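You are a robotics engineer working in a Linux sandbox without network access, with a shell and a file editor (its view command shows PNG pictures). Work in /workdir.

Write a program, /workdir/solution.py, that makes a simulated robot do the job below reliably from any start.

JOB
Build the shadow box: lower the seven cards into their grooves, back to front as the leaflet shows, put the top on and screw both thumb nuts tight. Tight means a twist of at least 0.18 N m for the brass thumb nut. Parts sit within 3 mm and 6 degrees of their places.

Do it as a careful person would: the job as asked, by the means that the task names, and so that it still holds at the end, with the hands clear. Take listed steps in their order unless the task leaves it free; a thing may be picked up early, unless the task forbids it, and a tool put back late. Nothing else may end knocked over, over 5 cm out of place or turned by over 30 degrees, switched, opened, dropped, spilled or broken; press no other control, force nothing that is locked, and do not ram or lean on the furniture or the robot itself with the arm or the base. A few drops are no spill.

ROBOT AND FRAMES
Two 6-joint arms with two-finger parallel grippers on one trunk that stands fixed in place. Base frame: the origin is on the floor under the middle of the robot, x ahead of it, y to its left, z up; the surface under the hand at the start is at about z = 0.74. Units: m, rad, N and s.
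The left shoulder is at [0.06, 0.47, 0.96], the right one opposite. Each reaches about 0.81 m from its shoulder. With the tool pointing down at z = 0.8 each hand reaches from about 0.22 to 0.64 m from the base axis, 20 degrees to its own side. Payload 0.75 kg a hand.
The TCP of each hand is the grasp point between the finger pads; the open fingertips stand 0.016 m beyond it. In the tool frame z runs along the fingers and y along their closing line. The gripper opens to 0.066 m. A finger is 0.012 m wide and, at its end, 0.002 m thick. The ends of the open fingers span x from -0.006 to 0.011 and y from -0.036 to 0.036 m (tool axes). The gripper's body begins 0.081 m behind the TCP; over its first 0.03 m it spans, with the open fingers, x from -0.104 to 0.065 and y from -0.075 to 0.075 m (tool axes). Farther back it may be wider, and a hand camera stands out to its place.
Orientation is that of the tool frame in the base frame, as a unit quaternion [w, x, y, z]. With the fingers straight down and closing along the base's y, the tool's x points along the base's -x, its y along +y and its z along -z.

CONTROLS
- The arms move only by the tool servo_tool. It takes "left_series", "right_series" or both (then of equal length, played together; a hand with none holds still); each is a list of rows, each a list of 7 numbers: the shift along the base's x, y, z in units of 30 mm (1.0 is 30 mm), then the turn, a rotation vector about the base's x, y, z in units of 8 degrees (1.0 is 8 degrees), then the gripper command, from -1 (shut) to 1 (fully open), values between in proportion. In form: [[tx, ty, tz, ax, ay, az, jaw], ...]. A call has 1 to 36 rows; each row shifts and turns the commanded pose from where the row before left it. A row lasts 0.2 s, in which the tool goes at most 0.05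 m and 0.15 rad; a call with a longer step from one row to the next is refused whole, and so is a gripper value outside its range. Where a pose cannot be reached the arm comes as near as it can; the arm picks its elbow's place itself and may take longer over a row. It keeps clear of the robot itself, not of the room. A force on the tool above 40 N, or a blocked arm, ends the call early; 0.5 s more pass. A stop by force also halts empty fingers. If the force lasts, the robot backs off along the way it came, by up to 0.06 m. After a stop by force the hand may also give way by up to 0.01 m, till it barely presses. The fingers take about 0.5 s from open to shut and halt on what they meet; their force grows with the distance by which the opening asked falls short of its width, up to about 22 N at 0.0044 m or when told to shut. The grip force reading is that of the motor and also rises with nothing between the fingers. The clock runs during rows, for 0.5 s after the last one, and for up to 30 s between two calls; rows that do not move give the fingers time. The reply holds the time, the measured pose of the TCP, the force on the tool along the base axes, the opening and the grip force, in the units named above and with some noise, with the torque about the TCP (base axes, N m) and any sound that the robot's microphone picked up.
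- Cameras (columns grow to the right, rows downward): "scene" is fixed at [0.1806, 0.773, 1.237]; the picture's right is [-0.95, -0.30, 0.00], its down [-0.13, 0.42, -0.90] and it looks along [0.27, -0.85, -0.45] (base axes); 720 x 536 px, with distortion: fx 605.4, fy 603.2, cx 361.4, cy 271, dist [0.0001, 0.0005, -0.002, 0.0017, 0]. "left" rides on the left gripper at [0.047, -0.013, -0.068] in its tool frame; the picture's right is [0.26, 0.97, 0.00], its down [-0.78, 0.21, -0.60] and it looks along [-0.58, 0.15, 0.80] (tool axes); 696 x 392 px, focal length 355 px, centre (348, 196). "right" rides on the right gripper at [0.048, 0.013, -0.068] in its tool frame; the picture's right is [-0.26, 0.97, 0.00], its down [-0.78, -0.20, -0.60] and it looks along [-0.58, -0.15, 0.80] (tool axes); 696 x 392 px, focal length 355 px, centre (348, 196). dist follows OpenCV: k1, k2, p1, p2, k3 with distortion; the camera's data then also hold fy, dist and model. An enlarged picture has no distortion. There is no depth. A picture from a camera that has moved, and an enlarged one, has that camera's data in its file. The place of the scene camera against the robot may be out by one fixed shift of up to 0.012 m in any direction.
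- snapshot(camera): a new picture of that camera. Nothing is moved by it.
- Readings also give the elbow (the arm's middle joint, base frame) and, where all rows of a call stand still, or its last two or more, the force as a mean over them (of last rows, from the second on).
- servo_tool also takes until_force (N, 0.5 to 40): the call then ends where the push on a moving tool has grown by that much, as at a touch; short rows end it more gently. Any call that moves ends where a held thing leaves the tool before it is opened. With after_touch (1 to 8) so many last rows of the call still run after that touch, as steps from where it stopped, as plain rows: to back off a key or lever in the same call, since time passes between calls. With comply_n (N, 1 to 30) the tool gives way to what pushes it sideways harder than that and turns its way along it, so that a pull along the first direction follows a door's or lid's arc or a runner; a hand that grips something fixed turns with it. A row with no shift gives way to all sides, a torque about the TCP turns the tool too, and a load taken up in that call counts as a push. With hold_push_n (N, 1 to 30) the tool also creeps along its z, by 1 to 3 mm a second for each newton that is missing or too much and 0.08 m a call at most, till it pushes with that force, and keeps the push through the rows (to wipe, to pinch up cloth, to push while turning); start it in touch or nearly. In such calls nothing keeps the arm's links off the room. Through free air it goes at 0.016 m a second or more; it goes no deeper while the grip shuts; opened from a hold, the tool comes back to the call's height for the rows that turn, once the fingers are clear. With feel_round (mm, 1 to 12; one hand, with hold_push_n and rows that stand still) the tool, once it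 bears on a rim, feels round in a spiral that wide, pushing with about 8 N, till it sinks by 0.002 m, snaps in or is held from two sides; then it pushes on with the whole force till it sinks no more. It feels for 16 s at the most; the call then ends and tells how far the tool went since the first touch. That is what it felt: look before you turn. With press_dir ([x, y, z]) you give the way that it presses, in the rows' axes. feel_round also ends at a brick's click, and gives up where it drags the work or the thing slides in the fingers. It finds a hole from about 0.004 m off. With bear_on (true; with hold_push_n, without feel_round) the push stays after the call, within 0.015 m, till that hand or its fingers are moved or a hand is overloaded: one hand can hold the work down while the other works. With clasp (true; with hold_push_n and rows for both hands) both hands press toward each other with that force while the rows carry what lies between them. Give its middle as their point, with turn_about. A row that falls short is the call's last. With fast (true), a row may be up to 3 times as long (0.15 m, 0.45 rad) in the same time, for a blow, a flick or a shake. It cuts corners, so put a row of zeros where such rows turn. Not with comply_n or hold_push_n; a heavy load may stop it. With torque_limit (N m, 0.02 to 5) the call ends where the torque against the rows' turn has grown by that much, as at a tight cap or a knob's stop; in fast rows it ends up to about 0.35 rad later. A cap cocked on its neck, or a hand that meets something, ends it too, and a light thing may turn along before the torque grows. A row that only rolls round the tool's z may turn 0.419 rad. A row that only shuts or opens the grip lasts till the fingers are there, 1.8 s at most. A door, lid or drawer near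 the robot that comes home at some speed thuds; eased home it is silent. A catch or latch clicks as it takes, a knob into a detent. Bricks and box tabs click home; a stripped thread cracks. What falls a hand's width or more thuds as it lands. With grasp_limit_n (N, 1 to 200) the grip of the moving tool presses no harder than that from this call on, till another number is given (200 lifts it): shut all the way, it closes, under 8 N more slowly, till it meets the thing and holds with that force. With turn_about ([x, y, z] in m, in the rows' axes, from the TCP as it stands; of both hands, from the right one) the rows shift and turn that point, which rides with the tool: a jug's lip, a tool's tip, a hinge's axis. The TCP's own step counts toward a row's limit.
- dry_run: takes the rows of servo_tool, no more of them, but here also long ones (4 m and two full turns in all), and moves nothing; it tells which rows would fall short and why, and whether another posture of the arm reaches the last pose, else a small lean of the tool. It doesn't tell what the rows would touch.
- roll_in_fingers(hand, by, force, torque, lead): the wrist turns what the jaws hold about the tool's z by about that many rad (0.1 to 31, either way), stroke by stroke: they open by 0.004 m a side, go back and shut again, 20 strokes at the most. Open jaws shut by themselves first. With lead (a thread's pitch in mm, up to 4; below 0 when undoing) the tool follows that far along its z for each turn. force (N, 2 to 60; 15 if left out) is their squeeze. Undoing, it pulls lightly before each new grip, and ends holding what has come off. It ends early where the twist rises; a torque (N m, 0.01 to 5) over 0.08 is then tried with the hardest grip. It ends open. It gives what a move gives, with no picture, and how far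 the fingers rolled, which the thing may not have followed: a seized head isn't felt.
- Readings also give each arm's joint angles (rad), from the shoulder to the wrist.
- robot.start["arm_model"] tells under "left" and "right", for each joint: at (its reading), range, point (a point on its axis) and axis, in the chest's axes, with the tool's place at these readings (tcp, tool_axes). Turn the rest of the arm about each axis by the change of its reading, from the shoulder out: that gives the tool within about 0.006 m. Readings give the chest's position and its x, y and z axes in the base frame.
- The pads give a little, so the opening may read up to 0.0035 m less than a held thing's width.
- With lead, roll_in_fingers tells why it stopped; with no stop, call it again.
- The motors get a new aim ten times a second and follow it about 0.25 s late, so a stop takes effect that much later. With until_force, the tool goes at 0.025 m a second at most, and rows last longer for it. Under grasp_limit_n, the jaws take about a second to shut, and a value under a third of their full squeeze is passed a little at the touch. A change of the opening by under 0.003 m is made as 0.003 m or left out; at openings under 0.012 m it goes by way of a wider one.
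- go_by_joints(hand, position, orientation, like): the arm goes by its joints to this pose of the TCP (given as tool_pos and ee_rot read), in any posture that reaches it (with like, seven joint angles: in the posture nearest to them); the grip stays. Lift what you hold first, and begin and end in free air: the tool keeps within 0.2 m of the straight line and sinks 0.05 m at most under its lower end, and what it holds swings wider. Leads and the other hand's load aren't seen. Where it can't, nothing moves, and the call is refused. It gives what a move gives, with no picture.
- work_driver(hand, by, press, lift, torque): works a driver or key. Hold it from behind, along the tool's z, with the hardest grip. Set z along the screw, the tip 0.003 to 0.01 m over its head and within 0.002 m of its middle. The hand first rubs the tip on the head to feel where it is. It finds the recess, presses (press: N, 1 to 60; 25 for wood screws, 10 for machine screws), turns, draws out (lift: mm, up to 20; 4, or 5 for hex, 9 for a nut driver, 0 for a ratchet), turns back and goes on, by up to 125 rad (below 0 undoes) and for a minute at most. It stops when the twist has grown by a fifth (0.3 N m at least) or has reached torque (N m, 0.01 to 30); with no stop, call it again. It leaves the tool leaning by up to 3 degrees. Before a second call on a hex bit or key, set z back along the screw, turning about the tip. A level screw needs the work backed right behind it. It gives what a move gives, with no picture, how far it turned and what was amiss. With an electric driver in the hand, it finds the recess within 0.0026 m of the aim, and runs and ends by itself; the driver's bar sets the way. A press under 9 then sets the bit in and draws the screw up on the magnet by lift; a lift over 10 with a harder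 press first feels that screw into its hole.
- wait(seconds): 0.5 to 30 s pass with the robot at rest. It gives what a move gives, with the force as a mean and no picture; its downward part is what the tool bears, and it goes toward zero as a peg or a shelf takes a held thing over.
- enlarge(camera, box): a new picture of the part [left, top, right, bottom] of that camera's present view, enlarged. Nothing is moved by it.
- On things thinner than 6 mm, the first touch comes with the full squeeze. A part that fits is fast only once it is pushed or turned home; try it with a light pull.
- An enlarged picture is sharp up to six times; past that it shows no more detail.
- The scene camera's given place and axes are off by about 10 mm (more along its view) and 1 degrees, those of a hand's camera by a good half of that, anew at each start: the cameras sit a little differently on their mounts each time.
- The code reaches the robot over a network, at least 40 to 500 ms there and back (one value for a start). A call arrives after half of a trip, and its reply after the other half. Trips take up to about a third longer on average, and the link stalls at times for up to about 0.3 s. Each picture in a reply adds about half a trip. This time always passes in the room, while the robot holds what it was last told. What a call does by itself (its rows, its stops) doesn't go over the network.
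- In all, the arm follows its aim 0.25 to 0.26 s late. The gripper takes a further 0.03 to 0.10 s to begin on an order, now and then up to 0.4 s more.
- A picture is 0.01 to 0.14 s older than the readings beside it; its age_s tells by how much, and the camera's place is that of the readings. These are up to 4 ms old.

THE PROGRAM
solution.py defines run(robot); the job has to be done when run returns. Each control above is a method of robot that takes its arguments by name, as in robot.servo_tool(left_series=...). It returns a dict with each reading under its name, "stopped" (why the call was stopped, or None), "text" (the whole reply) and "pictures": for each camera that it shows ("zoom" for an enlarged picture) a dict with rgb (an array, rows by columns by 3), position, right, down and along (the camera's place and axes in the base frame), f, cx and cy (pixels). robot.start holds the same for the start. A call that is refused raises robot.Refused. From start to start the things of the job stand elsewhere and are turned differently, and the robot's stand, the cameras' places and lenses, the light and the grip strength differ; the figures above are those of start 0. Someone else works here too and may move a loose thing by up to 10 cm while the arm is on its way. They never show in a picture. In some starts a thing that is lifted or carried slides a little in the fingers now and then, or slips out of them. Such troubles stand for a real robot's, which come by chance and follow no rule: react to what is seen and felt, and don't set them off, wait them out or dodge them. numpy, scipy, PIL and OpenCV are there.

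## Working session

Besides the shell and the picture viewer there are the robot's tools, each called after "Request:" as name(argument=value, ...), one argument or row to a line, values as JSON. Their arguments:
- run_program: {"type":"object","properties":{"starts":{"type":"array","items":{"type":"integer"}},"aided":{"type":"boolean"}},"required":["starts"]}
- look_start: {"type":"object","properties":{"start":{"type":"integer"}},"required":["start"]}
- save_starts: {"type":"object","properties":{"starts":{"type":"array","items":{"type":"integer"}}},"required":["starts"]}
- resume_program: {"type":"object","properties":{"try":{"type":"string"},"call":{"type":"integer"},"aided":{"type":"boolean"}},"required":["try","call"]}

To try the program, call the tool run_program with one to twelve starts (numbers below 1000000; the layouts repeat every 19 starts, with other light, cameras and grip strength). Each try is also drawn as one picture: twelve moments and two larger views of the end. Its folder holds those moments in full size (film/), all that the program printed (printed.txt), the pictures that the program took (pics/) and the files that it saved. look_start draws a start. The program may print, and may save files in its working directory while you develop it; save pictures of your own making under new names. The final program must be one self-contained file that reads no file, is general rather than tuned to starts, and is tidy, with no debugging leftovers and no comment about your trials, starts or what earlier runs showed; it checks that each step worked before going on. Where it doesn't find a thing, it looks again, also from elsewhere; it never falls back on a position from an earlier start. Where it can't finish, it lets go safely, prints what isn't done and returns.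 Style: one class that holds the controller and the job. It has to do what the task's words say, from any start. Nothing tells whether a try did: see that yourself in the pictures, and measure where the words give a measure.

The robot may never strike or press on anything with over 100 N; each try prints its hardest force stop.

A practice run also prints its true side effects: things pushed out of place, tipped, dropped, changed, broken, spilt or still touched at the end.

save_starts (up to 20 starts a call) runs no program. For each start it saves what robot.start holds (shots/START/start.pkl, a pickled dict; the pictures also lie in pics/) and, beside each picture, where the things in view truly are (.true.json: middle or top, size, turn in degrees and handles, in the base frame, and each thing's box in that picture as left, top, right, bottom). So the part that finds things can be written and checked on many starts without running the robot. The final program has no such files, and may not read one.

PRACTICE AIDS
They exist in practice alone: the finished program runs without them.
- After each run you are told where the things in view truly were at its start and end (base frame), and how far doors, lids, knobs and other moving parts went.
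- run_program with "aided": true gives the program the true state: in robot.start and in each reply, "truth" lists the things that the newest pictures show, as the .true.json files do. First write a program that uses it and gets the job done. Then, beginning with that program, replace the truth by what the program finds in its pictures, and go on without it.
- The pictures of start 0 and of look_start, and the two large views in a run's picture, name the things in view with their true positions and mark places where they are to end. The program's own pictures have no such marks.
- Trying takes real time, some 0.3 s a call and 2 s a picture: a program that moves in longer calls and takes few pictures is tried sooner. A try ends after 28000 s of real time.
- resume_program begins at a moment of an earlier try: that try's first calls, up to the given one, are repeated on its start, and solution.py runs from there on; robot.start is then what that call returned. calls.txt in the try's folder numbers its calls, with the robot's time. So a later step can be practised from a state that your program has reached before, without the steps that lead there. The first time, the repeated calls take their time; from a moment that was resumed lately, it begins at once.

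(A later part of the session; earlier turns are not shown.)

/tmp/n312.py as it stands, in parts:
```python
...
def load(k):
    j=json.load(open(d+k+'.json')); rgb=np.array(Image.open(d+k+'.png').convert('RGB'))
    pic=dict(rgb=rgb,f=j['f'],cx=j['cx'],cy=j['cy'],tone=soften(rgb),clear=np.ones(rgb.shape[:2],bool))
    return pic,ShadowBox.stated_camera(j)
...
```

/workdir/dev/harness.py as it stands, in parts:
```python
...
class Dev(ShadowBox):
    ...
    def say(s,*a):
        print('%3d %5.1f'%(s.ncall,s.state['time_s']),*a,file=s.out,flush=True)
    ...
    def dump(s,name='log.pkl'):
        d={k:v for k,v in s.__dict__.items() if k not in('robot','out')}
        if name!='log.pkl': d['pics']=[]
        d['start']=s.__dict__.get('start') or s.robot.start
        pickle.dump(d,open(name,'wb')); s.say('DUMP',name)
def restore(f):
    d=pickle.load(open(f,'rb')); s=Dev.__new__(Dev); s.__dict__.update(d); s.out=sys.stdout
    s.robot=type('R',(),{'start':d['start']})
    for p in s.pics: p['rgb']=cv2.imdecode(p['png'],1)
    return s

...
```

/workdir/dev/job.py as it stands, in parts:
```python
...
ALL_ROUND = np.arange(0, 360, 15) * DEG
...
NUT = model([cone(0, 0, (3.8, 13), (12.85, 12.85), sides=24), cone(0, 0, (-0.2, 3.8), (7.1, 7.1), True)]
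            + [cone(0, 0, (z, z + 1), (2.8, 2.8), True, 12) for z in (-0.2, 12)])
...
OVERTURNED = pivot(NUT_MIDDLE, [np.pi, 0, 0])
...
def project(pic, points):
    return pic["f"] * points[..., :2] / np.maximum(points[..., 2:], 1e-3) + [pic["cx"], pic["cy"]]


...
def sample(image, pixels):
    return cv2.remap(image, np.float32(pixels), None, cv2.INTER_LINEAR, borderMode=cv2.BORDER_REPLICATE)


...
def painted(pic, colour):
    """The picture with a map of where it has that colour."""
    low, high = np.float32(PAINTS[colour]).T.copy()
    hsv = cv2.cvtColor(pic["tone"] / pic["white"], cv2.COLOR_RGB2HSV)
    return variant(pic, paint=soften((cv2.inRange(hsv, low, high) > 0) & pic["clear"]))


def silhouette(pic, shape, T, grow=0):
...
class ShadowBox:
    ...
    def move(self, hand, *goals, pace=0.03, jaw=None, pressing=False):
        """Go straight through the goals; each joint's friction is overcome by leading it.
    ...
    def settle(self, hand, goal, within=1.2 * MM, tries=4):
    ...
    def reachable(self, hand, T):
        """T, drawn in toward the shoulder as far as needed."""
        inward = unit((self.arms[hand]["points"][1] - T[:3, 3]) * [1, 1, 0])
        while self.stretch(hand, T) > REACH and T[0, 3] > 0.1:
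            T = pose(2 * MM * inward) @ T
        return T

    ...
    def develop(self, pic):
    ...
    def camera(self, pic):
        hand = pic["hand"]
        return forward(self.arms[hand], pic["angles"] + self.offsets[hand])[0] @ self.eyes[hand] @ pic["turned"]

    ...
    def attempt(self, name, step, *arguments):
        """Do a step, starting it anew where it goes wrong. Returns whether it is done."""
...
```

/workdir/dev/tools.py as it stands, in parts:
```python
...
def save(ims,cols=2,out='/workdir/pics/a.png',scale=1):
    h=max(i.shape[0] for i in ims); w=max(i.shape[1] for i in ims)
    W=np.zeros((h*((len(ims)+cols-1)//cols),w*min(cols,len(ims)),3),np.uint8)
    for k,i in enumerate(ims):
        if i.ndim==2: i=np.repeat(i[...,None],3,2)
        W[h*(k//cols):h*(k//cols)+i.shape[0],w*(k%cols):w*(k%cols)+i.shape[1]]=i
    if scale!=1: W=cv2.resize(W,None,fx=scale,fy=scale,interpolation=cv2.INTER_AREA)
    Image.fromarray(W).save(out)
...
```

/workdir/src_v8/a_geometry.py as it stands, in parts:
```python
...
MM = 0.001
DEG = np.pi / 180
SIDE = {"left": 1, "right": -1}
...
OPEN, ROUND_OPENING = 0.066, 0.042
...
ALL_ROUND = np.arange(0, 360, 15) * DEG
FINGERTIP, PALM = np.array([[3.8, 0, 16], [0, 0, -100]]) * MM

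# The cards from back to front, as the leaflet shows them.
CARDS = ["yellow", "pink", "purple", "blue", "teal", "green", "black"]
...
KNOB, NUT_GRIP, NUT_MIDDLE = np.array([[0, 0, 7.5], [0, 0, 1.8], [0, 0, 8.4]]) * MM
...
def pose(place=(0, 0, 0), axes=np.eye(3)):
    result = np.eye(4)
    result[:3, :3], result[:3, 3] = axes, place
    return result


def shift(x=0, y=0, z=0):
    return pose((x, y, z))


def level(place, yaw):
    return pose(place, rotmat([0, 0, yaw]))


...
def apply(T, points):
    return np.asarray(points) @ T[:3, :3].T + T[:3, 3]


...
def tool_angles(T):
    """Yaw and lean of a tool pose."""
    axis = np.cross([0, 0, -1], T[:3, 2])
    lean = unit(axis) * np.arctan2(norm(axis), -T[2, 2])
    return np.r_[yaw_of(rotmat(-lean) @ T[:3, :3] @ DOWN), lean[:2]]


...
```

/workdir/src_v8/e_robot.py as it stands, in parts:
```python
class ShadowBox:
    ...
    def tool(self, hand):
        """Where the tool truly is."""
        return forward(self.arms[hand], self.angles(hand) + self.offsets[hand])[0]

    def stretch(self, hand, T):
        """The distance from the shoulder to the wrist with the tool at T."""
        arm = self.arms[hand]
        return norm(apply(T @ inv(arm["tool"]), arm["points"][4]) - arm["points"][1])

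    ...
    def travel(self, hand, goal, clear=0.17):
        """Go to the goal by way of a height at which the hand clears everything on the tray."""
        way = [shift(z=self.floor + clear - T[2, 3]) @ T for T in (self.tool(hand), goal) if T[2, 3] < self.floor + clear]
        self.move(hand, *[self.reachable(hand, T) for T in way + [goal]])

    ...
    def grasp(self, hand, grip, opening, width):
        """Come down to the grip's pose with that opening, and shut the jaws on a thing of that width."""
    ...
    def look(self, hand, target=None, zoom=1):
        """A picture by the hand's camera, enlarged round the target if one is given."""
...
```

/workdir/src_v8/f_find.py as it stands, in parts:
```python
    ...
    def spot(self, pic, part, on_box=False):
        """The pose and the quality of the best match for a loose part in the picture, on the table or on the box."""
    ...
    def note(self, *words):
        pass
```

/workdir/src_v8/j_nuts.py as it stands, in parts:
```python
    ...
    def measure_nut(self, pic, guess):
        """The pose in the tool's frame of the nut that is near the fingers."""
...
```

Request:
resume_program(
  try="052_start313",
  call=34,
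)

```text
start 313: the program ran to its end; ended at 57 s after 0 calls; force stops 0; side effects: scene frame is still touched; picture: runs/055_start313/film.png
truly, at the start (base frame, m): black tree card middle [0.46, -0.18, 0.787], turned -90.0 degrees; green meadow card middle [0.455, 0.195, 0.787], turned -90.0 degrees; teal pine wood card middle [0.58, -0.18, 0.787], turned -90.0 degrees; blue hill card middle [0.515, 0.195, 0.787], turned -90.0 degrees; purple mountain card middle [0.52, -0.18, 0.787], turned -90.0 degrees; pink cloud card middle [0.395, 0.195, 0.787], turned -90.0 degrees; yellow sun card middle [0.575, 0.195, 0.787], turned -90.0 degrees; oak top with a knob middle [0.406, 0.357, 0.764], turned -112.0 degrees; brass thumb nut middle [0.555, -0.3, 0.751], turned 90.0 degrees; brass thumb nut middle [0.473, -0.295, 0.751], turned -164.0 degrees; grooved oak frame middle [0.499, 0.01, 0.802], turned -90.0 degrees; shadow box project tray middle [0.48, 0.01, 0.75], turned -90.0 degrees
truly, at the end (base frame, m): black tree card middle [0.46, -0.18, 0.787], turned -90.0 degrees; green meadow card middle [0.455, 0.195, 0.787], turned -90.0 degrees; teal pine wood card middle [0.58, -0.18, 0.787], turned -90.0 degrees; blue hill card middle [0.515, 0.195, 0.787], turned -90.0 degrees; purple mountain card middle [0.52, -0.18, 0.787], turned -90.0 degrees; pink cloud card middle [0.395, 0.195, 0.787], turned -90.0 degrees; yellow sun card middle [0.575, 0.195, 0.787], turned -90.0 degrees; oak top with a knob middle [0.406, 0.357, 0.764], turned -112.0 degrees; brass thumb nut middle [0.555, -0.3, 0.751], turned 90.0 degrees; grooved oak frame middle [0.422, 0.002, 0.809], turned -91.0 degrees; shadow box project tray middle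 [0.48, 0.01, 0.75], turned -90.0 degrees; shadow box leaflet middle [0.789, 0.05, 0.873], turned -101.0 degrees
{'time_s': 56.9, 'left_tool_pos': [0.423, 0.0676, 0.8454], 'left_ee_rot': [0.252, 0.026, 0.967, 0.027], 'left_contact_force': [-4.6, 7.0, -4.3], 'left_opening': 0.0191}
```

Request:
resume_program(
  try="052_start313",
  call=35,
)

```text
start 313: the program ran to its end; ended at 58 s after 0 calls; force stops 0; side effects: none; picture: runs/056_start313/film.png
truly, at the start (base frame, m): black tree card middle [0.46, -0.18, 0.787], turned -90.0 degrees; green meadow card middle [0.455, 0.195, 0.787], turned -90.0 degrees; teal pine wood card middle [0.58, -0.18, 0.787], turned -90.0 degrees; blue hill card middle [0.515, 0.195, 0.787], turned -90.0 degrees; purple mountain card middle [0.52, -0.18, 0.787], turned -90.0 degrees; pink cloud card middle [0.395, 0.195, 0.787], turned -90.0 degrees; yellow sun card middle [0.575, 0.195, 0.787], turned -90.0 degrees; oak top with a knob middle [0.406, 0.357, 0.764], turned -112.0 degrees; brass thumb nut middle [0.555, -0.3, 0.751], turned 90.0 degrees; brass thumb nut middle [0.473, -0.295, 0.751], turned -164.0 degrees; grooved oak frame middle [0.499, 0.01, 0.802], turned -90.0 degrees; shadow box project tray middle [0.48, 0.01, 0.75], turned -90.0 degrees
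truly, at the end (base frame, m): black tree card middle [0.46, -0.18, 0.787], turned -90.0 degrees; green meadow card middle [0.455, 0.195, 0.787], turned -90.0 degrees; teal pine wood card middle [0.58, -0.18, 0.787], turned -90.0 degrees; blue hill card middle [0.515, 0.195, 0.787], turned -90.0 degrees; purple mountain card middle [0.52, -0.18, 0.787], turned -90.0 degrees; pink cloud card middle [0.395, 0.195, 0.787], turned -90.0 degrees; yellow sun card middle [0.575, 0.195, 0.787], turned -90.0 degrees; oak top with a knob middle [0.406, 0.357, 0.764], turned -112.0 degrees; brass thumb nut middle [0.555, -0.3, 0.751], turned 90.0 degrees; grooved oak frame middle [0.422, 0.002, 0.802], turned -91.0 degrees; shadow box project tray middle [0.48, 0.01, 0.75], turned -90.0 degrees; shadow box leaflet middle [0.789, 0.05, 0.873], turned -101.0 degrees
{'time_s': 57.9, 'left_tool_pos': [0.4236, 0.0675, 0.8461], 'left_ee_rot': [0.254, 0.024, 0.967, 0.026], 'left_contact_force': [-1.2, 1.5, -1.9], 'left_opening': 0.0391}
```

```bash
cd /workdir && ls runs/052_start313 && cat > solution.py <<'E'
import sys; sys.path.insert(0,'/workdir/dev')
from harness import *
def run(robot):
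    s=Dev(robot)
    try:
        s.attempt("survey",s.survey); s.say("rim",s.rim); s.attempt("draw",s.draw_frame_near)
    finally: s.dump()
E
```

```text
calls.txt
film
film.png
pics
printed.txt
solution.py
```

Request:
run_program(
  starts=[313],
)

```text
start 313: the program ran to its end; ended at 58 s after 35 calls; force stops 0; side effects: none; picture: runs/057_start313/film.png
truly, at the start (base frame, m): black tree card middle [0.46, -0.18, 0.787], turned -90.0 degrees; green meadow card middle [0.455, 0.195, 0.787], turned -90.0 degrees; teal pine wood card middle [0.58, -0.18, 0.787], turned -90.0 degrees; blue hill card middle [0.515, 0.195, 0.787], turned -90.0 degrees; purple mountain card middle [0.52, -0.18, 0.787], turned -90.0 degrees; pink cloud card middle [0.395, 0.195, 0.787], turned -90.0 degrees; yellow sun card middle [0.575, 0.195, 0.787], turned -90.0 degrees; oak top with a knob middle [0.406, 0.357, 0.764], turned -112.0 degrees; brass thumb nut middle [0.555, -0.3, 0.751], turned 90.0 degrees; brass thumb nut middle [0.473, -0.295, 0.751], turned -164.0 degrees; grooved oak frame middle [0.499, 0.01, 0.802], turned -90.0 degrees; shadow box project tray middle [0.48, 0.01, 0.75], turned -90.0 degrees
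truly, at the end (base frame, m): black tree card middle [0.46, -0.18, 0.787], turned -90.0 degrees; green meadow card middle [0.455, 0.195, 0.787], turned -90.0 degrees; teal pine wood card middle [0.58, -0.18, 0.787], turned -90.0 degrees; blue hill card middle [0.515, 0.195, 0.787], turned -90.0 degrees; purple mountain card middle [0.52, -0.18, 0.787], turned -90.0 degrees; pink cloud card middle [0.395, 0.195, 0.787], turned -90.0 degrees; yellow sun card middle [0.575, 0.195, 0.787], turned -90.0 degrees; oak top with a knob middle [0.406, 0.357, 0.764], turned -112.0 degrees; brass thumb nut middle [0.555, -0.3, 0.751], turned 90.0 degrees; brass thumb nut middle [0.473, -0.295, 0.751], turned -164.0 degrees; grooved oak frame middle [0.425, -0.002, 0.802], turned -90.0 degrees; shadow box project tray middle [0.48, 0.01, 0.75], turned -90.0 degrees; shadow box leaflet middle [0.789, 0.05, 0.873], turned -101.0 degrees
```

```bash
cd /workdir && tail -28 runs/057_start313/log.txt | cut -c1-180
```

```text
 17  27.0 calibrated [0.29 0.2  0.37 0.28 0.07 0.18] [508.66  11.75 744.21] 0.113
 18  31.5   mv left [367. 221. 988.] [-13.  -7.  -1.] err [ 0.2 -0.3  1.7] 1.4deg st 0.441 F [-4.7, 4.5, -4.8] op 0.066
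 20  35.2   mv right [ 368. -199.  989.] [13.  7. -1.] err [-0.7  0.1 -4.7] 1.2deg st 0.452 F [-1.7, -1.7, -0.7] op 0.066
 21  35.2 yellow 0.583 [582.81 195.87 743.39] [-0.33 -0.22 -0.35]
 21  35.2 pink 0.697 [405.58 196.19 744.75] [ 0.05 -2.09  0.21]
 21  35.2 purple 0.643 [ 528.01 -178.58  743.65] [-0.03  0.54  0.26]
 21  35.2 blue 0.68 [523.54 195.87 744.44] [ 0.    0.12 -0.14]
 21  35.2 teal 0.592 [ 588.89 -178.64  742.89] [-0.31 -0.45 -0.18]
 21  35.2 green 0.658 [463.06 195.62 744.3 ] [-0.03 -0.21  0.2 ]
 21  35.2 black 0.677 [ 468.75 -178.49  743.33] [-0.01 -0.14  0.05]
 21  35.2 top 0.661 [412.16 358.36 753.89] [  1.44  -5.28 158.3 ]
 21  35.2 nut 0.78 [ 481.21 -293.58  744.03] [ 0.  0. -0.]
 21  35.2 rim 0.34066143301159646
 21  35.2 STEP draw
 22  40.7   mv right [ 416. -136.  954.] [65. 26. -7.] err [ 0.5 -0.5 -3.8] 1.6deg st 0.448 F [-1.1, -0.6, -1.9] op 0.066
 23  43.6   mv left [504.  76. 904.] [  0.   0. -28.] err [ -1.6   1.6 -11.6] 1.1deg st 0.541 F [1.4, -1.6, -1.3] op 0.066
 24  43.6 frame 0.789 [ 0.47  0.13 -0.16  0.04 -0.16  0.05]
 25  45.3   mv left [505.  76. 859.] [  0.   0. -28.] err [-1.8  0.9  1.2] 0.1deg st 0.533 F [-5.7, 6.3, -2.0] op 0.04
 26  46.7   mv left [505.  76. 839.] [  0.   0. -28.] err [-0.6  0.9 -0.8] 0.4deg st 0.530 F [-7.3, 8.2, -1.8] op 0.04
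 27  47.7 grip 0.019 33.1
 28  49.0   mv left [505.  77. 849.] [  0.   0. -28.] err [-0.3  0.7 -7.8] 0.7deg st 0.531 F [7.0, -7.4, -4.4] op 0.0191
 29  51.2   mv left [431.  64. 849.] [  0.   0. -28.] err [ 1.3 -0.2  1.8] 0.3deg st 0.496 F [5.8, -9.4, -4.8] op 0.0191
 30  52.4   mv left [431.  64. 845.] [  0.   0. -28.] err [-1.7  0.6  2.1] 0.3deg st 0.495 F [-3.5, 5.6, -4.9] op 0.0191
 31  53.8   mv left [431.  64. 837.] [  0.   0. -28.] err [-0.   0.   1.9] 0.2deg st 0.494 F [-5.5, 7.0, -3.4] op 0.0191
 33  56.4   mv left [432.  63. 890.] [  0.  -0. -29.] err [ 1.7 -1.8  3.2] 0.6deg st 0.502 F [1.6, -2.3, -1.1] op 0.0403
 34  58.0   mv right [ 342. -148.  954.] [65. 26. -7.] err [0.5 0.7 4.4] 0.3deg st 0.389 F [1.2, 0.9, -1.1] op 0.066
 35  58.0 frame 0.788 [ 0.12 -0.25  0.08  0.17  0.03 -0.32]
 35  58.0 DUMP log.pkl
```

```bash
cd /workdir && python3 - <<'E'
import json,glob
for s in (0,5,9,16):
    f=glob.glob(f'shots/{s}/pics/*scene.true.json') or glob.glob(f'shots/{s}/*scene*.true.json')
    j=json.load(open(f[0]))
    j=j if isinstance(j,list) else j.get('things',j)
    for t in j:
        if 'tray' in t['name'] or 'frame' in t['name'] or 'nut' in t['name']: print(s,{k:v for k,v in t.items() if k!='box'})
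E
cat src/j_nuts.py | sed -n 1,130p; sed -n 1,50p src/i_top.py; cat src/k_job.py; grep -n "rim" src/*.py
```

```text
0 {'name': 'brass thumb nut', 'centre': [0.555, -0.35, 0.751], 'size': [0.026, 0.026, 0.013], 'yaw': 90.0, 'tilt': 0, 'foot_top_z': [0.745, 0.758]}
0 {'name': 'brass thumb nut', 'centre': [0.495, -0.331, 0.751], 'size': [0.026, 0.026, 0.013], 'yaw': 154.0, 'tilt': 0, 'foot_top_z': [0.745, 0.758]}
0 {'name': 'grooved oak frame', 'centre': [0.5, -0.04, 0.802], 'size': [0.164, 0.094, 0.115], 'yaw': -90.0, 'tilt': 0, 'foot_top_z': [0.745, 0.86]}
0 {'name': 'shadow box project tray', 'centre': [0.48, -0.04, 0.75], 'size': [0.8, 0.31, 0.021], 'yaw': -90.0, 'tilt': 0, 'foot_top_z': [0.74, 0.761]}
5 {'name': 'brass thumb nut', 'centre': [0.555, -0.3, 0.751], 'size': [0.026, 0.026, 0.013], 'yaw': 90.0, 'tilt': 0, 'foot_top_z': [0.745, 0.758]}
5 {'name': 'brass thumb nut', 'centre': [0.485, -0.3, 0.751], 'size': [0.026, 0.026, 0.013], 'yaw': 90.0, 'tilt': 0, 'foot_top_z': [0.745, 0.758]}
5 {'name': 'grooved oak frame', 'centre': [0.5, 0.01, 0.802], 'size': [0.164, 0.094, 0.115], 'yaw': -90.0, 'tilt': 0, 'foot_top_z': [0.745, 0.86]}
5 {'name': 'shadow box project tray', 'centre': [0.48, 0.01, 0.75], 'size': [0.8, 0.31, 0.021], 'yaw': -90.0, 'tilt': 0, 'foot_top_z': [0.74, 0.761]}
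9 {'name': 'brass thumb nut', 'centre': [0.555, -0.3, 0.751], 'size': [0.026, 0.026, 0.013], 'yaw': 90.0, 'tilt': 0, 'foot_top_z': [0.745, 0.758]}
9 {'name': 'brass thumb nut', 'centre': [0.473, -0.295, 0.751], 'size': [0.026, 0.026, 0.013], 'yaw': -165.0, 'tilt': 0, 'foot_top_z': [0.745, 0.758]}
9 {'name': 'grooved oak frame', 'centre': [0.499, 0.01, 0.802], 'size': [0.164, 0.094, 0.115], 'yaw': -90.0, 'tilt': 0, 'foot_top_z': [0.745, 0.86]}
9 {'name': 'shadow box project tray', 'centre': [0.48, 0.01, 0.75], 'size': [0.8, 0.31, 0.021], 'yaw': -90.0, 'tilt': 0, 'foot_top_z': [0.74, 0.761]}
16 {'name': 'brass thumb nut', 'centre': [0.613, -0.295, 0.751], 'size': [0.026, 0.026, 0.013], 'yaw': 72.0, 'tilt': 0, 'foot_top_z': [0.745, 0.758]}
16 {'name': 'brass thumb nut', 'centre': [0.535, -0.3, 0.751], 'size': [0.026, 0.026, 0.013], 'yaw': 90.0, 'tilt': 0, 'foot_top_z': [0.745, 0.758]}
    # The nuts

    def measure_nut(self, pic, guess):
        """The pose in the tool's frame of the nut that is near the fingers."""
        eye = self.eyes[pic["hand"]]
        slips = [pivot(NUT_MIDDLE, tip * DEG * guess[1, :3]) for tip in range(-30, 31, 5)]
        spread = [0.01, 0.01, 0.01, 0.06, 0.06, 0.001]
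        T, quality = fit_held(pic, NUT, inv(eye) @ guess, slips, 0.1 * pic["f"], spread, slide=True)
        if quality < 0.55:
            self.note("nut", quality)
            raise Trouble("the nut is not at the fingers")
        self.note("nut", quality, untwist(inv(guess) @ eye @ T) * [1e3, 1e3, 1e3, 57, 57, 57], (eye @ T)[:3, 3] / MM,
                  "in frame", (inv(self.frame) @ self.camera(pic) @ T)[:3, 3] / MM)
        return eye @ T

    def measure_stud(self, pic, side, nut):
        """Correct the frame's place by a picture that shows that side's stud under the nut."""
        camera = self.camera(pic)
        back = inv(camera)
        spread, blockers = [0.005] * 3 + [0.01] * 3, [(NUT, back @ nut)]
        T, quality, _ = fit(pic, self.shape, [back @ self.frame], 0.08 * pic["f"], spread, blockers, slide=True)
        self.note("box", quality, None if T is None else untwist(inv(self.frame) @ inv(back) @ T) * [1e3, 1e3, 1e3, 57, 57, 57])
        if quality > 0.4:
            # From so near only a part of the box shows, which tells little of its distance and its tilt.
            stud = np.array([0, SIDE[side] * STUD_Y, THREAD_TOP])
            known, seen = apply(back @ self.frame, stud), apply(T, stud)
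            seen *= 0.3 + 0.7 * norm(known) / norm(seen)
            self.frame = level(apply(camera, seen), yaw_of(camera @ T)) @ pose(-stud)

    def nut_is_on(self, hand, side):
        """Whether the other hand sees a nut sit on the thread of that side's stud."""
        seat = shift(0, SIDE[side] * STUD_Y, THREAD_TOP)
        pic = self.see_with_frame(hand, [(NUT, self.frame @ seat)])
        expected = inv(self.camera(pic)) @ self.frame @ seat
        _, quality, _ = refine(pic, NUT, expected, [0.002] * 3 + [0.03, 0.03, 0.001], reaches=(4, 3, 2))
        self.note("nut on", quality)
        if quality < 0.5:
            return False
        heights = NUT_SEAT / MM + 4, THREAD_TOP / MM + 13
        self.join([with_edges(cone(0, SIDE[side] * STUD_Y / MM, heights, (12.85, 12.85)), 0)])
        return True

    def leaning_grip(self, hand, point, yaws, lean):
        """A tool pose that pinches the point at one of the yaws, leant about its closing line, best sideways; or None."""
        outward = unit((point - self.arms[hand]["points"][1]) * [1, 1, 0])
        leant = tool_pose((0, 0, 0), 0, (0, -lean * DEG)) @ pose(-FINGERTIP) @ shift(z=2 * MM)
        grips = [level(point, yaw) @ leant for yaw in yaws]
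        grips.sort(key=lambda T: self.strain(hand, T) + 10 * (T[:3, 2] @ outward) ** 2)
        return next((T for T in grips if not self.is_awkward(hand, T) and self.has_room(T)), None)

    def tipping_grips(self, hand, nut):
        """The tool poses that take a fallen nut and set it down tipped toward upright, or else with more room round it."""
        middle, yaw = apply(nut, NUT_MIDDLE), np.arctan2(nut[1, 2], nut[0, 2])
        tilt = np.arctan2(norm(nut[:2, 2]), nut[2, 2]) / DEG
        spots = [place + [0, 0, 0.012] for place in self.vacated[:1]] + [middle + [0, 0, 0.006 * (tilt > 150)]]
        leans = (0, 15, -15, 30, -30, 45)
        for turn, spot, lean, way in product((min(15 * round(tilt / 30), 75), 0), spots, leans, (1, -1)):
            if lean + way * turn in leans:
                start = self.leaning_grip(hand, middle, ALL_ROUND if tilt > 150 else [yaw + np.pi * (way < 0)], lean)
                end = None if start is None else self.leaning_grip(hand, spot, ALL_ROUND, lean + way * turn)
                if end is not None:
                    self.note("tip", lean, lean + way * turn, tool_angles(start) / DEG, tool_angles(end) / DEG)
                    return start, end
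        raise Trouble("the hand has no room to set it upright")

    def tip_nut(self, nut):
        """Take a fallen nut by its rim and tip it over: from upside down onto its side, and from there upright."""
        hand = self.nearer_hand(nut[:3, 3])
        start, end = self.tipping_grips(hand, nut)
        self.watch(OTHER[hand])
        self.travel(hand, start @ shift(z=-0.045))
        seen = self.tool(hand) @ self.measure_nut(self.look(hand), inv(self.tool(hand)) @ nut)
        self.grasp(hand, pose(apply(seen - nut, NUT_MIDDLE)) @ start, ROUND_OPENING, 25.4 * MM)
        self.rise(hand, 0.025, pace=0.012)
        self.travel(hand, shift(z=0.03) @ end)
        self.settle(hand, shift(z=0.02) @ end, 2.5 * MM)
        self.move(hand, end, pace=0.006, pressing=True)
        self.release(hand, ROUND_OPENING)

    def find_upright_nut(self):
        for _ in range(5):
            nut = self.find("nut")
            if nut[2, 2] > 0.95:
                return level(nut[:3, 3], 0)
            self.tip_nut(nut)
        raise Trouble("it does not stay upright")

    def put_nut_on(self, side):
        if self.again and self.nut_is_on("right", side):
            return
        nut = self.find_upright_nut()
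        hand, stud = self.nearer_hand(nut[:3, 3]), SIDE[side] * STUD_Y
        self.watch(OTHER[hand])
        ends = [self.frame @ level([0, stud, STUD_TOP + 0.015], turn) for turn in ALL_ROUND]
        held, end = self.round_grip(hand, NUT_GRIP, nut, ends)
        turn = inv(ends[0]) @ end
        self.travel(hand, nut @ inv(held) @ shift(z=-0.045))
        seen = self.tool(hand) @ self.measure_nut(self.look(hand), inv(self.tool(hand)) @ nut)
        nut = level(seen[:3, 3], 0)
        self.grasp(hand, nut @ inv(held), ROUND_OPENING, 25.4 * MM)
        self.vacated.append(nut[:3, 3])
        held = inv(self.tool(hand)) @ nut

        def holding_at(height, aside=(0, 0)):
            return self.frame @ shift(aside[0], stud + aside[1], height) @ turn @ inv(held)

        self.carry(hand, holding_at(STUD_TOP + 0.03))
        for aside in SEARCH:
            self.see_with_frame(hand, [(NUT, self.tool(hand) @ held)])
            self.move(hand, holding_at(STUD_TOP + 0.014), pace=0.012)
            pic = self.look(hand)
            held = self.measure_nut(pic, held)
            self.measure_stud(pic, side, self.tool(hand) @ held)
            self.line_up(hand, holding_at(STUD_TOP + 0.004, aside), [held[:3, 3]], 0.8 * MM)
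            self.move(hand, holding_at(THREAD_TOP - 0.002, aside), pace=0.006, pressing=True)
            held = self.measure_nut(self.look(hand), held)
            nut = inv(self.frame) @ self.tool(hand) @ held
            self.note("hole", (nut[:3, 3] - [0, stud, 0]) / MM, np.arccos(nut[2, 2]) / DEG)
            if nut[2, 3] < THREAD_TOP + 0.004 and norm(nut[:2, 2]) < 10 * DEG:
                break
            self.rise(hand, 0.015, pace=0.012)
        else:
            raise Trouble("it does not go onto its stud")
        self.release(hand, 0.04)
        if not self.nut_is_on(hand, side):
            raise Trouble("it does not sit on its stud")

    def wrist(self, hand):
        """The last joint's angle, counted the way that tightens."""
        return -SIDE[hand] * self.angles(hand)[5]
    # The top

    def strain(self, hand, T):
        """How awkward it is for the arm to have its tool at T."""
        yaw, *lean = tool_angles(T)
        far = max(self.stretch(hand, T) - 0.56, 0)
        return (far / 0.02) ** 4 + ((SIDE[hand] * yaw / DEG - 20) / 80) ** 4 + (norm(lean) / DEG / 30) ** 2

    def has_room(self, T):
        """Whether a hand keeps clear of the box and the cards' holders at T, and where it looks before going there."""
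        things = [(self.shape, self.frame)] + [(HOLDER, place) for place in self.holders()]
        parts = finger_model(ROUND_OPENING, whole=True), GRIPPER
        return all(gap(thing, part, inv(place) @ T @ shift(z=back)) > 2 * MM
                   for (thing, place), part, back in product(things, parts, (0, -0.045)))

    def round_grip(self, hand, point, place, goals):
        """The grip on a round part that suits its place and one of its goals best.

        Returns the part's pose in the tool's frame, and that goal.
        """
        choices = []
        for lean, yaw in product(range(-30, 31, 10), ALL_ROUND):
            axes = rotmat([0, 0, yaw]) @ tool_pose((0, 0, 0), 0, (0, -lean * DEG))[:3, :3]
            grip = pose(point + [0, 0, 5 * MM * abs(axes[2, 0])] - axes @ FINGERTIP, axes)
            strain, best = min((self.strain(hand, goal @ grip), k) for k, goal in enumerate(goals))
            choices.append((strain + self.strain(hand, place @ grip) + 5 * (lean < 0), grip, goals[best]))
        for _, deep, goal in sorted(choices, key=lambda choice: choice[0]):
            for grip in (deep, shift(z=3 * MM) @ deep):
                if not any(self.is_awkward(hand, T @ grip) for T in (place, goal)) and self.has_room(place @ grip):
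                    return inv(grip), goal
        raise Trouble("the hand has no room to take it")

    def measure_top(self, hand, held):
        """Find the frame and the held top in the other hand's picture. Returns the top's pose in the tool's frame."""
        pic = self.see_with_frame(hand, [(TOP, self.tool(hand) @ held)])
        tool = inv(self.camera(pic)) @ self.tool(hand)
        slips = [pivot(KNOB, np.array([x, y, z]) @ held[:3, :3] * DEG)
                 for x in (-6, 0, 6) for y in range(-24, 25, 6) for z in (-6, 0, 6)]
        T, quality = fit_held(pic, TOP, tool @ held, slips, 0.04 * pic["f"], FAIR)
        if quality < 0.5:
            raise Trouble("it is not in the fingers")
        self.note("top", quality, untwist(inv(self.frame) @ self.camera(pic) @ T) * [1e3, 1e3, 1e3, 57, 57, 57],
                  "moved", untwist(inv(tool @ held) @ T) * [1e3, 1e3, 1e3, 57, 57, 57])
        return inv(tool) @ T

    def top_is_on(self, hand):
        """Whether the other hand sees the top lie flat on the frame."""
        seat = shift(z=WALL_TOP)
        pic = self.see_with_frame(hand, [(TOP, self.frame @ seat)])
        frame = inv(self.camera(pic)) @ self.frame
    # The job

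    def let_go(self):
        """Put what the hands hold back where it was taken, and lift them clear."""
        for hand in SIDE:
            if hand in self.taken and not self.is_empty(hand):
                self.rise(hand, 0.03)
                self.travel(hand, shift(z=0.03) @ self.taken[hand], 0.23)
                self.settle(hand, shift(z=0.02) @ self.taken[hand])
                self.move(hand, self.taken[hand], pace=0.008, pressing=True)
            self.grip(hand, min(self.state[hand + "_opening"] + 0.02, OPEN), grasp_limit_n=200)
            self.release(hand, self.jaws[hand])

    def recover(self):
        """Empty the hands and make sure of the frame's place."""
        self.let_go()
        if self.home is not None:
            try:
                self.see_with_frame("right")
            except Trouble:
                self.seek_frame()

    def attempt(self, name, step, *arguments):
        """Do a step, starting it anew where it goes wrong. Returns whether it is done."""
        for _ in range(5):
            try:
                self.note("STEP", name)
                if self.again:
                    self.recover()
                step(*arguments)
                self.again = False
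                return True
            except Trouble as trouble:
                self.note("TROUBLE", name, trouble)
                print(f"Trouble with {name}: {trouble}.")
                self.again = True
        return False

    def clear_hands(self):
        for hand, side in SIDE.items():
            self.park(hand, side * 0.28)

    def build(self):
        """Assemble the box, where each step needs the one before, and then do the steps that finish it."""
        steps = [("finding the parts", self.survey), ("drawing the frame near", self.draw_frame_near)]
        steps += [(f"putting the {colour} card in", self.insert_card, colour) for colour in CARDS]
        steps += [("putting the top on", self.put_top_on)]
        steps += [(f"putting the {side} nut on", self.put_nut_on, side) for side in SIDE]
        finish = [(f"tightening the {side} nut", self.tighten, side) for side in ("right", "left")]
        finish += [("putting the box back", self.put_box_back)]
        while steps and self.attempt(*steps[0]):
            del steps[0]
        undone = steps + finish if steps else [step for step in finish if not self.attempt(*step)]
        self.attempt("clearing the hands", self.clear_hands)
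        print("Not done: " + "; ".join(step[0] for step in undone) + "." if undone else "The shadow box is built.")
        self.note("DONE", len(undone))


def run(robot):
    ShadowBox(robot).build()
src/a_geometry.py:35:# How far the fingers reach down over a card, the top's knob and a nut, and the middle of a nut's rim.
src/e_robot.py:22:        self.frame, self.home, self.rim = None, None, None
src/f_find.py:238:        self.rim = self.find_rim(pics + [pic for pic, _ in sightings])
src/f_find.py:248:    def find_rim(self, pics):
src/g_frame.py:51:        places = [level([to_x, to_y, self.floor], 0) for to_x in np.arange(min(self.rim + 0.062, x), x + MM, 0.004)
src/j_nuts.py:67:        """Take a fallen nut by its rim and tip it over: from upside down onto its side, and from there upright."""
```

```bash
cd /workdir && python3 - <<'E'
import re
def sub(f,a,b):
    s=open(f).read(); assert s.count(a)==1,(f,a,s.count(a)); open(f,'w').write(s.replace(a,b))
sub('src/j_nuts.py','''    def measure_nut(self, pic, guess):
        """The pose in the tool's frame of the nut that is near the fingers."""''','''    def measure_nut(self, pic, guess, least=0.55):
        """The pose in the tool's frame of the nut that is near the fingers; least is the poorest match that counts."""''')
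sub('src/j_nuts.py','''        if quality < 0.55:
            self.note("nut", quality)''','''        if quality < least:
            self.note("nut", quality)''')
sub('src/j_nuts.py','''    def leaning_grip(self''','''    def take_nut(self, hand, nut, grip):
        """Look at the loose nut from over that grip and take it. Returns its pose. A grip that fails is avoided later."""
        try:
            self.travel(hand, grip @ shift(z=-0.045))
            seen = self.tool(hand) @ self.measure_nut(self.look(hand), inv(self.tool(hand)) @ nut, least=0.38)
            correction = pose(apply(seen - nut, NUT_MIDDLE))
            self.grasp(hand, correction @ grip, ROUND_OPENING, 25.4 * MM)
        except Trouble:
            self.clutter = np.vstack([self.clutter, apply(grip, OPEN_TIPS)])
            raise
        return correction @ nut

    def leaning_grip(self''')
sub('src/j_nuts.py','''        self.travel(hand, start @ shift(z=-0.045))
        seen = self.tool(hand) @ self.measure_nut(self.look(hand), inv(self.tool(hand)) @ nut)
        self.grasp(hand, pose(apply(seen - nut, NUT_MIDDLE)) @ start, ROUND_OPENING, 25.4 * MM)
''','''        self.take_nut(hand, nut, start)
''')
sub('src/j_nuts.py','''        self.travel(hand, nut @ inv(held) @ shift(z=-0.045))
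        seen = self.tool(hand) @ self.measure_nut(self.look(hand), inv(self.tool(hand)) @ nut)
        nut = level(seen[:3, 3], 0)
        self.grasp(hand, nut @ inv(held), ROUND_OPENING, 25.4 * MM)
''','''        nut = self.take_nut(hand, nut, nut @ inv(held))
''')
sub('src/i_top.py','''        """How awkward it is for the arm to have its tool at T."""
        yaw, *lean = tool_angles(T)
        far = max(self.stretch(hand, T) - 0.56, 0)
        return (far / 0.02) ** 4 + ((SIDE[hand] * yaw / DEG - 20) / 80) ** 4 + (norm(lean) / DEG / 30) ** 2
''','''        """How awkward it is for the arm and the open fingers to have the tool at T."""
        yaw, *lean = tool_angles(T)
        far = max(self.stretch(hand, T) - 0.56, 0)
        cramped = (norm(self.clutter[:, None] - apply(T, OPEN_TIPS), axis=2) < 8 * MM).any()
        return (far / 0.02) ** 4 + ((SIDE[hand] * yaw / DEG - 20) / 80) ** 4 + (norm(lean) / DEG / 30) ** 2 + 12 * cramped
''')
sub('src/a_geometry.py','''FINGERTIP, PALM = np.array([[3.8, 0, 16], [0, 0, -100]]) * MM
''','''FINGERTIP, PALM = np.array([[3.8, 0, 16], [0, 0, -100]]) * MM
OPEN_TIPS = FINGERTIP + np.array([[0, 26, 0], [0, -26, 0]]) * MM
''')
sub('src/e_robot.py','''        self.again = False
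''','''        self.clutter = np.empty((0, 3))
        self.again = False
''')
E
grep -n -A22 "def examine_nut" src/f_find.py; grep -n -A22 "def find(self" src/f_find.py; grep -n -A28 "def carry_frame" src/g_frame.py
```

```text
134:    def examine_nut(self, hand, nut):
135-        """The nut's pose and the quality from an enlarged picture, which shows at which of its ends the collar is."""
136-        pic = self.look(hand, apply(nut, NUT_MIDDLE), 4)
137-        nut, quality = self.spot(pic, "nut", on_box=nut[2, 3] > self.floor + 0.07)
138-        self.note("examine", quality, None if nut is None else nut[:3, 2])
139-
140-        def evidence(place):
141-            T, share, _ = refine(pic, NUT, inv(self.camera(pic)) @ place, [0.003] * 3 + [0.03] * 3, reaches=(5, 3, 2))
142-            self.note("evidence", share, (share - 0.25) * len(edge_points(pic, NUT, T, 6)[0]))
143-            return (share - 0.25) * len(edge_points(pic, NUT, T, 6)[0])
144-
145-        return (max(nut, nut @ OVERTURNED, key=evidence), quality) if quality else (None, 0)
146-
147-    def nearer_hand(self, point):
148-        return "left" if point[1] > self.frame[1, 3] else "right"
149-
150-    def find(self, part):
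151-        """Look for a loose part: on the box if it may have fallen there, where it was last seen, then all over."""
152-        views = [(apply(self.frame, [0, 0, NUT_SEAT]), 0)] if self.again and part not in CARDS else []
153-        views += [(self.places[part][:3, 3], 0)] if part in self.places else []
154-        views += [(self.home[:3, 3] + [x, side * y, 0], azimuth) for x, y, azimuth in LOOKOUTS for side in (1, -1)]
155-        for target, azimuth in views:
156-            for within in (0.05, 0.1):
150:    def find(self, part):
151-        """Look for a loose part: on the box if it may have fallen there, where it was last seen, then all over."""
152-        views = [(apply(self.frame, [0, 0, NUT_SEAT]), 0)] if self.again and part not in CARDS else []
153-        views += [(self.places[part][:3, 3], 0)] if part in self.places else []
154-        views += [(self.home[:3, 3] + [x, side * y, 0], azimuth) for x, y, azimuth in LOOKOUTS for side in (1, -1)]
155-        for target, azimuth in views:
156-            for within in (0.05, 0.1):
157-                pic = self.view(self.nearer_hand(target), target + [0, 0, 0.03], azimuth, 60, 0.31)
158-                T, quality = self.spot(pic, part, on_box=target[2] > self.floor + 0.07)
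159-                self.note("find", part, quality, None if T is None else untwist(T) * [1e3, 1e3, 1e3, 57, 57, 57])
160-                if part == "nut" and quality > 0.15:
161-                    T, quality = self.examine_nut(pic["hand"], T)
162-                if quality < 0.25:
163-                    break
164-                if quality > (0.55 if part == "top" else 0.45) and norm((T[:3, 3] - target)[:2]) < within:
165-                    self.places[part] = T
166-                    return T
167-                target = T[:3, 3]
168-        raise Trouble("it is nowhere to be seen")
169-
170-    def calibrate(self, sightings, eyes):
171-        """Fit the joint offsets, the cameras' places and the frame's pose to the sightings. Returns each one's miss."""
172-        corners = np.array([[x, y, z] for x in (-0.039, 0.039) for y in (-0.074, 0.074) for z in (0, WALL_TOP)])
55:    def carry_frame(self, hand, grip, width, goal):
56-        """Take the frame with that grip, given in its own axes, and set it down at the goal."""
57-        self.watch(OTHER[hand])
58-        for _ in range(3):
59-            above = shift(z=0.065) @ self.frame @ grip
60-            self.travel(hand, self.reachable(hand, above))
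61-            self.see_with_frame(hand)
62-            if norm((self.frame @ grip - above)[:2, 3]) < 0.008:
63-                break
64-        self.grasp(hand, self.frame @ grip, 0.04, width)
65-        del self.taken[hand]
66-        start, end = self.tool(hand), goal @ grip
67-        self.move(hand, self.reachable(hand, shift(z=0.01) @ start), pace=0.008)
68-        self.move(hand, self.reachable(hand, shift(z=0.01) @ end), pace=0.015)
69-        self.settle(hand, self.reachable(hand, shift(z=0.006) @ end), 4 * MM, 2)
70-        self.move(hand, self.reachable(hand, shift(z=-0.002) @ end), pace=0.006, pressing=True)
71-        self.frame = self.tool(hand) @ inv(grip)
72-        self.release(hand, 0.04)
73-        self.see_with_frame(hand)
74-        if norm((self.frame - goal)[:2, 3]) > 0.025:
75-            raise Trouble("the frame has not come along")
76-
77-    def draw_frame_near(self):
78-        """Carry the empty frame by a side wall to the working place."""
79-        if self.stud_stretch(self.frame) > 0.575:
80-            hand = "left" if self.frame[1, 3] > 0 else "right"
81-            axes = tool_pose((0, 0, 0), 0, (0, -28 * DEG))[:3, :3]
82-            grip = pose([0, SIDE[hand] * 64.3 * MM, WALL_TOP - 0.016] - axes @ FINGERTIP, axes)
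83-            self.carry_frame(hand, grip, 19.5 * MM, self.working_place())
```

```bash
cd /workdir && python3 - <<'E'
def sub(f,a,b):
    s=open(f).read(); assert s.count(a)==1,(f,a,s.count(a)); open(f,'w').write(s.replace(a,b))
sub('src/g_frame.py','''        self.settle(hand, self.reachable(hand, shift(z=0.006) @ end), 4 * MM, 2)
''','''        self.move(hand, self.reachable(hand, shift(z=0.006) @ end), pace=0.015)
''')
sub('src/f_find.py','''    def examine_nut(self, hand, nut):''','''    def mark_clutter(self, pic, nut):
        """Keep the points round a nut at which something other than the tray's bare floor shows."""
        steps, back = np.arange(-36, 37, 4) * MM, inv(self.camera(pic))
        points = np.stack(np.broadcast_arrays(steps[:, None], steps, self.floor), 2) + apply(nut, NUT_MIDDLE) * [1, 1, 0]
        covered = (1 - painted(pic, "tray")["paint"]) * (pic["clear"] & ~silhouette(pic, NUT, back @ nut, 25))
        points = points[sample(covered, project(pic, apply(back, points))) > 0.9]
        self.clutter = np.vstack([self.clutter, points + [0, 0, 4 * MM]])

    def examine_nut(self, hand, nut):''')
sub('src/f_find.py','''        return (max(nut, nut @ OVERTURNED, key=evidence), quality) if quality else (None, 0)
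''','''        if not quality:
            return None, 0
        self.mark_clutter(pic, nut)
        return max(nut, nut @ OVERTURNED, key=evidence), quality
''')
E
python3 dev/build.py; cat > /tmp/cl.py <<'E'
import sys; sys.path.insert(0,'/workdir/dev')
from tools import *
import io
from multiprocessing import Pool
def one(f):
    s=restore(f); s.out=io.StringIO(); out=[]
    for p in s.pics:
        if p['f']>1200:
            s.develop(p); s.frame=p['frame']; s.clutter=np.empty((0,3))
            nut,q=s.spot(p,'nut')
            if not q: continue
            s.mark_clutter(p,nut)
            im=p['rgb'].copy()
            if len(s.clutter):
                for u in project(p,apply(inv(s.camera(p)),s.clutter-[0,0,4*MM])): cv2.circle(im,(int(u[0]),int(u[1])),3,(255,0,0),-1)
            cr=sum((norm(s.clutter[:,None]-apply(level(apply(nut,NUT_MIDDLE)*[1,1,0]+[0,0,s.floor+.002],y),[[0,.026,0],[0,-.026,0]]),axis=2)<.008).any() for y in ALL_ROUND)
            out.append((f[5:-8],len(s.clutter),int(cr),im))
    return out
if __name__=='__main__':
    fs=sorted(glob.glob('runs/04[67]_start*/log.pkl')+glob.glob('runs/051_start*/log.pkl'))
    R=sum(Pool(8).map(one,fs),[])
    print(len(R),[(r[0],r[1],r[2]) for r in R if r[1]])
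    R.sort(key=lambda r:-r[1])
    save([r[3] for r in R[:12]],3,scale=0.66)
E
python3 /tmp/cl.py
```

```text
184 [('046_start220', 36, 10), ('046_start220', 32, 10), ('046_start220', 82, 24), ('046_start220', 31, 8), ('046_start220', 62, 12), ('046_start220', 27, 14), ('046_start220', 29, 12), ('046_start220', 33, 12), ('046_start223', 4, 0), ('046_start223', 16, 6), ('046_start223', 2, 0), ('046_start223', 2, 0), ('046_start226', 58, 14), ('046_start226', 55, 14), ('046_start226', 60, 14), ('046_start227', 129, 18), ('046_start227', 143, 18), ('046_start227', 3, 4), ('046_start228', 37, 4), ('046_start228', 52, 10), ('046_start229', 106, 18), ('046_start229', 155, 24), ('046_start229', 3, 8), ('046_start230', 108, 18), ('046_start230', 118, 18), ('046_start231', 6, 2), ('046_start231', 36, 4), ('046_start231', 40, 8), ('047_start235', 71, 18), ('047_start235', 69, 18), ('047_start238', 4, 0), ('047_start238', 10, 0), ('047_start238', 10, 0), ('047_start242', 71, 18), ('047_start242', 82, 18), ('051_start257', 5, 0), ('051_start257', 98, 18), ('051_start257', 117, 24)]
```

View /workdir/pics/a.png

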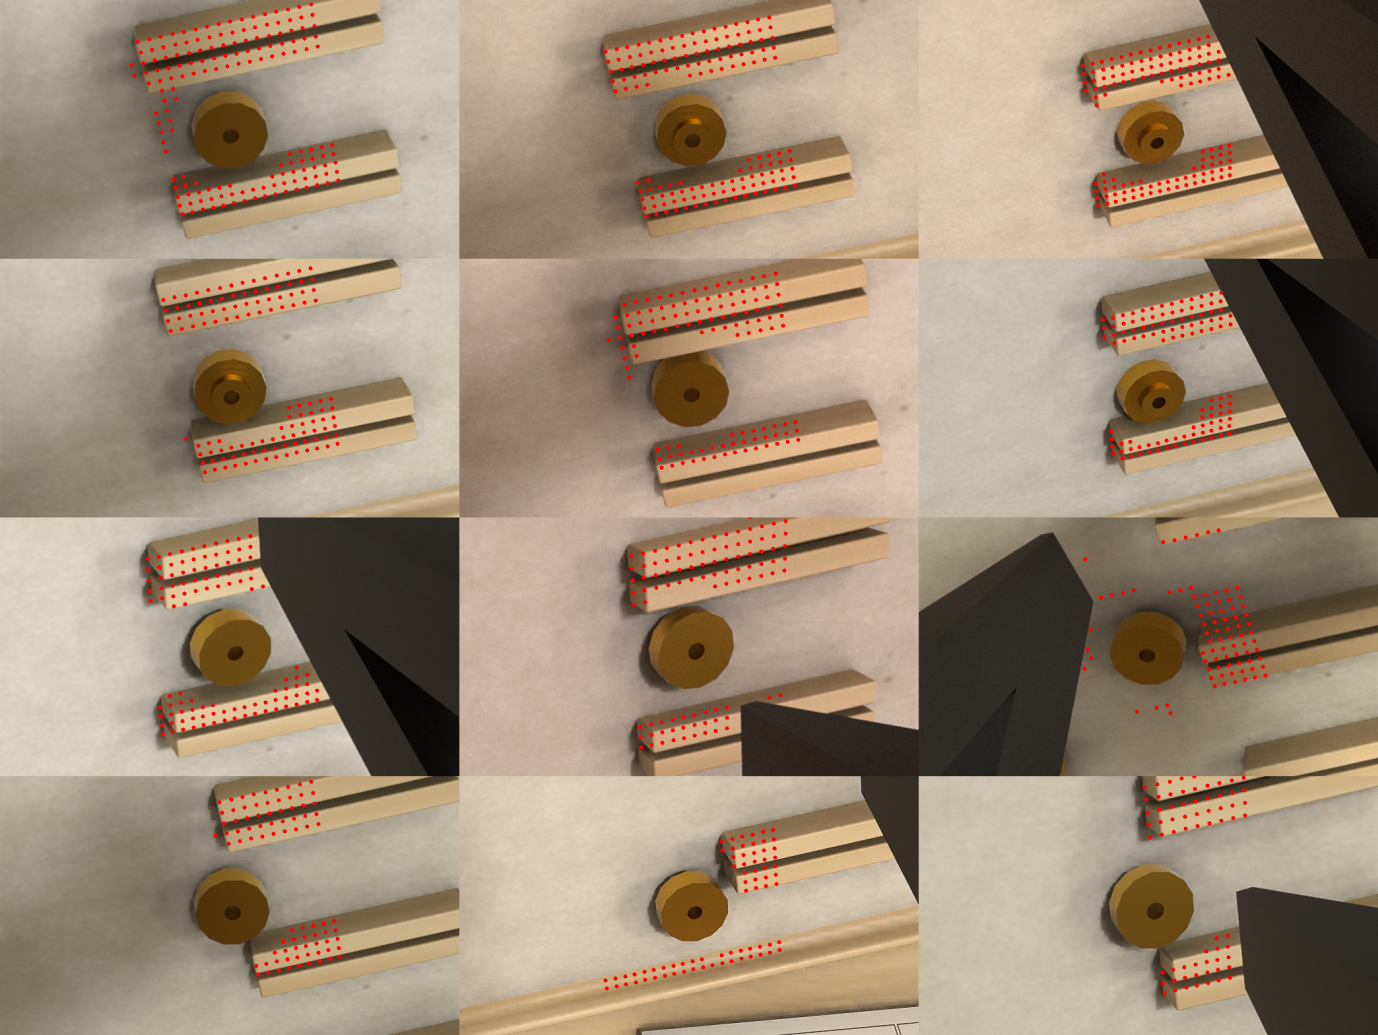

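```bash
cd /workdir && sed -i 's/axis=2) < 8 \* MM).any()/axis=2) < 8 * MM).sum() > 1/' src/i_top.py && grep -n cramped src/i_top.py && python3 dev/build.py && cat > solution.py <<'E'
import sys; sys.path.insert(0,'/workdir/dev')
from harness import *
def run(robot):
    s=Dev(robot)
    try:
        s.attempt("survey",s.survey); s.attempt("draw",s.draw_frame_near)
    finally: s.dump()
E
```

```text
7:        cramped = (norm(self.clutter[:, None] - apply(T, OPEN_TIPS), axis=2) < 8 * MM).sum() > 1
8:        return (far / 0.02) ** 4 + ((SIDE[hand] * yaw / DEG - 20) / 80) ** 4 + (norm(lean) / DEG / 30) ** 2 + 12 * cramped
```

Request:
run_program(
  starts=[312],
)

```text
start 312: the program ran to its end; ended at 74 s after 36 calls; force stops 0; side effects: none; picture: runs/058_start312/film.png
truly, at the start (base frame, m): black tree card middle [0.46, -0.18, 0.787], turned -90.0 degrees; green meadow card middle [0.455, 0.195, 0.787], turned -90.0 degrees; teal pine wood card middle [0.58, -0.18, 0.787], turned -90.0 degrees; blue hill card middle [0.515, 0.195, 0.787], turned -90.0 degrees; purple mountain card middle [0.52, -0.18, 0.787], turned -90.0 degrees; pink cloud card middle [0.395, 0.195, 0.787], turned -90.0 degrees; yellow sun card middle [0.575, 0.195, 0.787], turned -90.0 degrees; oak top with a knob middle [0.588, 0.368, 0.767], turned 174.0 degrees; brass thumb nut middle [0.571, -0.312, 0.751], turned -27.0 degrees; brass thumb nut middle [0.485, -0.3, 0.751], turned 90.0 degrees; grooved oak frame middle [0.499, 0.01, 0.802], turned -90.0 degrees; shadow box project tray middle [0.48, 0.01, 0.75], turned -90.0 degrees
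truly, at the end (base frame, m): black tree card middle [0.46, -0.18, 0.787], turned -90.0 degrees; green meadow card middle [0.455, 0.195, 0.787], turned -90.0 degrees; teal pine wood card middle [0.58, -0.18, 0.787], turned -90.0 degrees; blue hill card middle [0.515, 0.195, 0.787], turned -90.0 degrees; purple mountain card middle [0.52, -0.18, 0.787], turned -90.0 degrees; pink cloud card middle [0.395, 0.195, 0.787], turned -90.0 degrees; yellow sun card middle [0.575, 0.195, 0.787], turned -90.0 degrees; oak top with a knob middle [0.588, 0.368, 0.767], turned 174.0 degrees; brass thumb nut middle [0.571, -0.312, 0.751], turned -27.0 degrees; grooved oak frame middle [0.443, -0.001, 0.802], turned -88.0 degrees; shadow box project tray middle [0.48, 0.01, 0.75], turned -90.0 degrees; shadow box leaflet middle [0.794, -0.004, 0.873], turned -83.0 degrees
```

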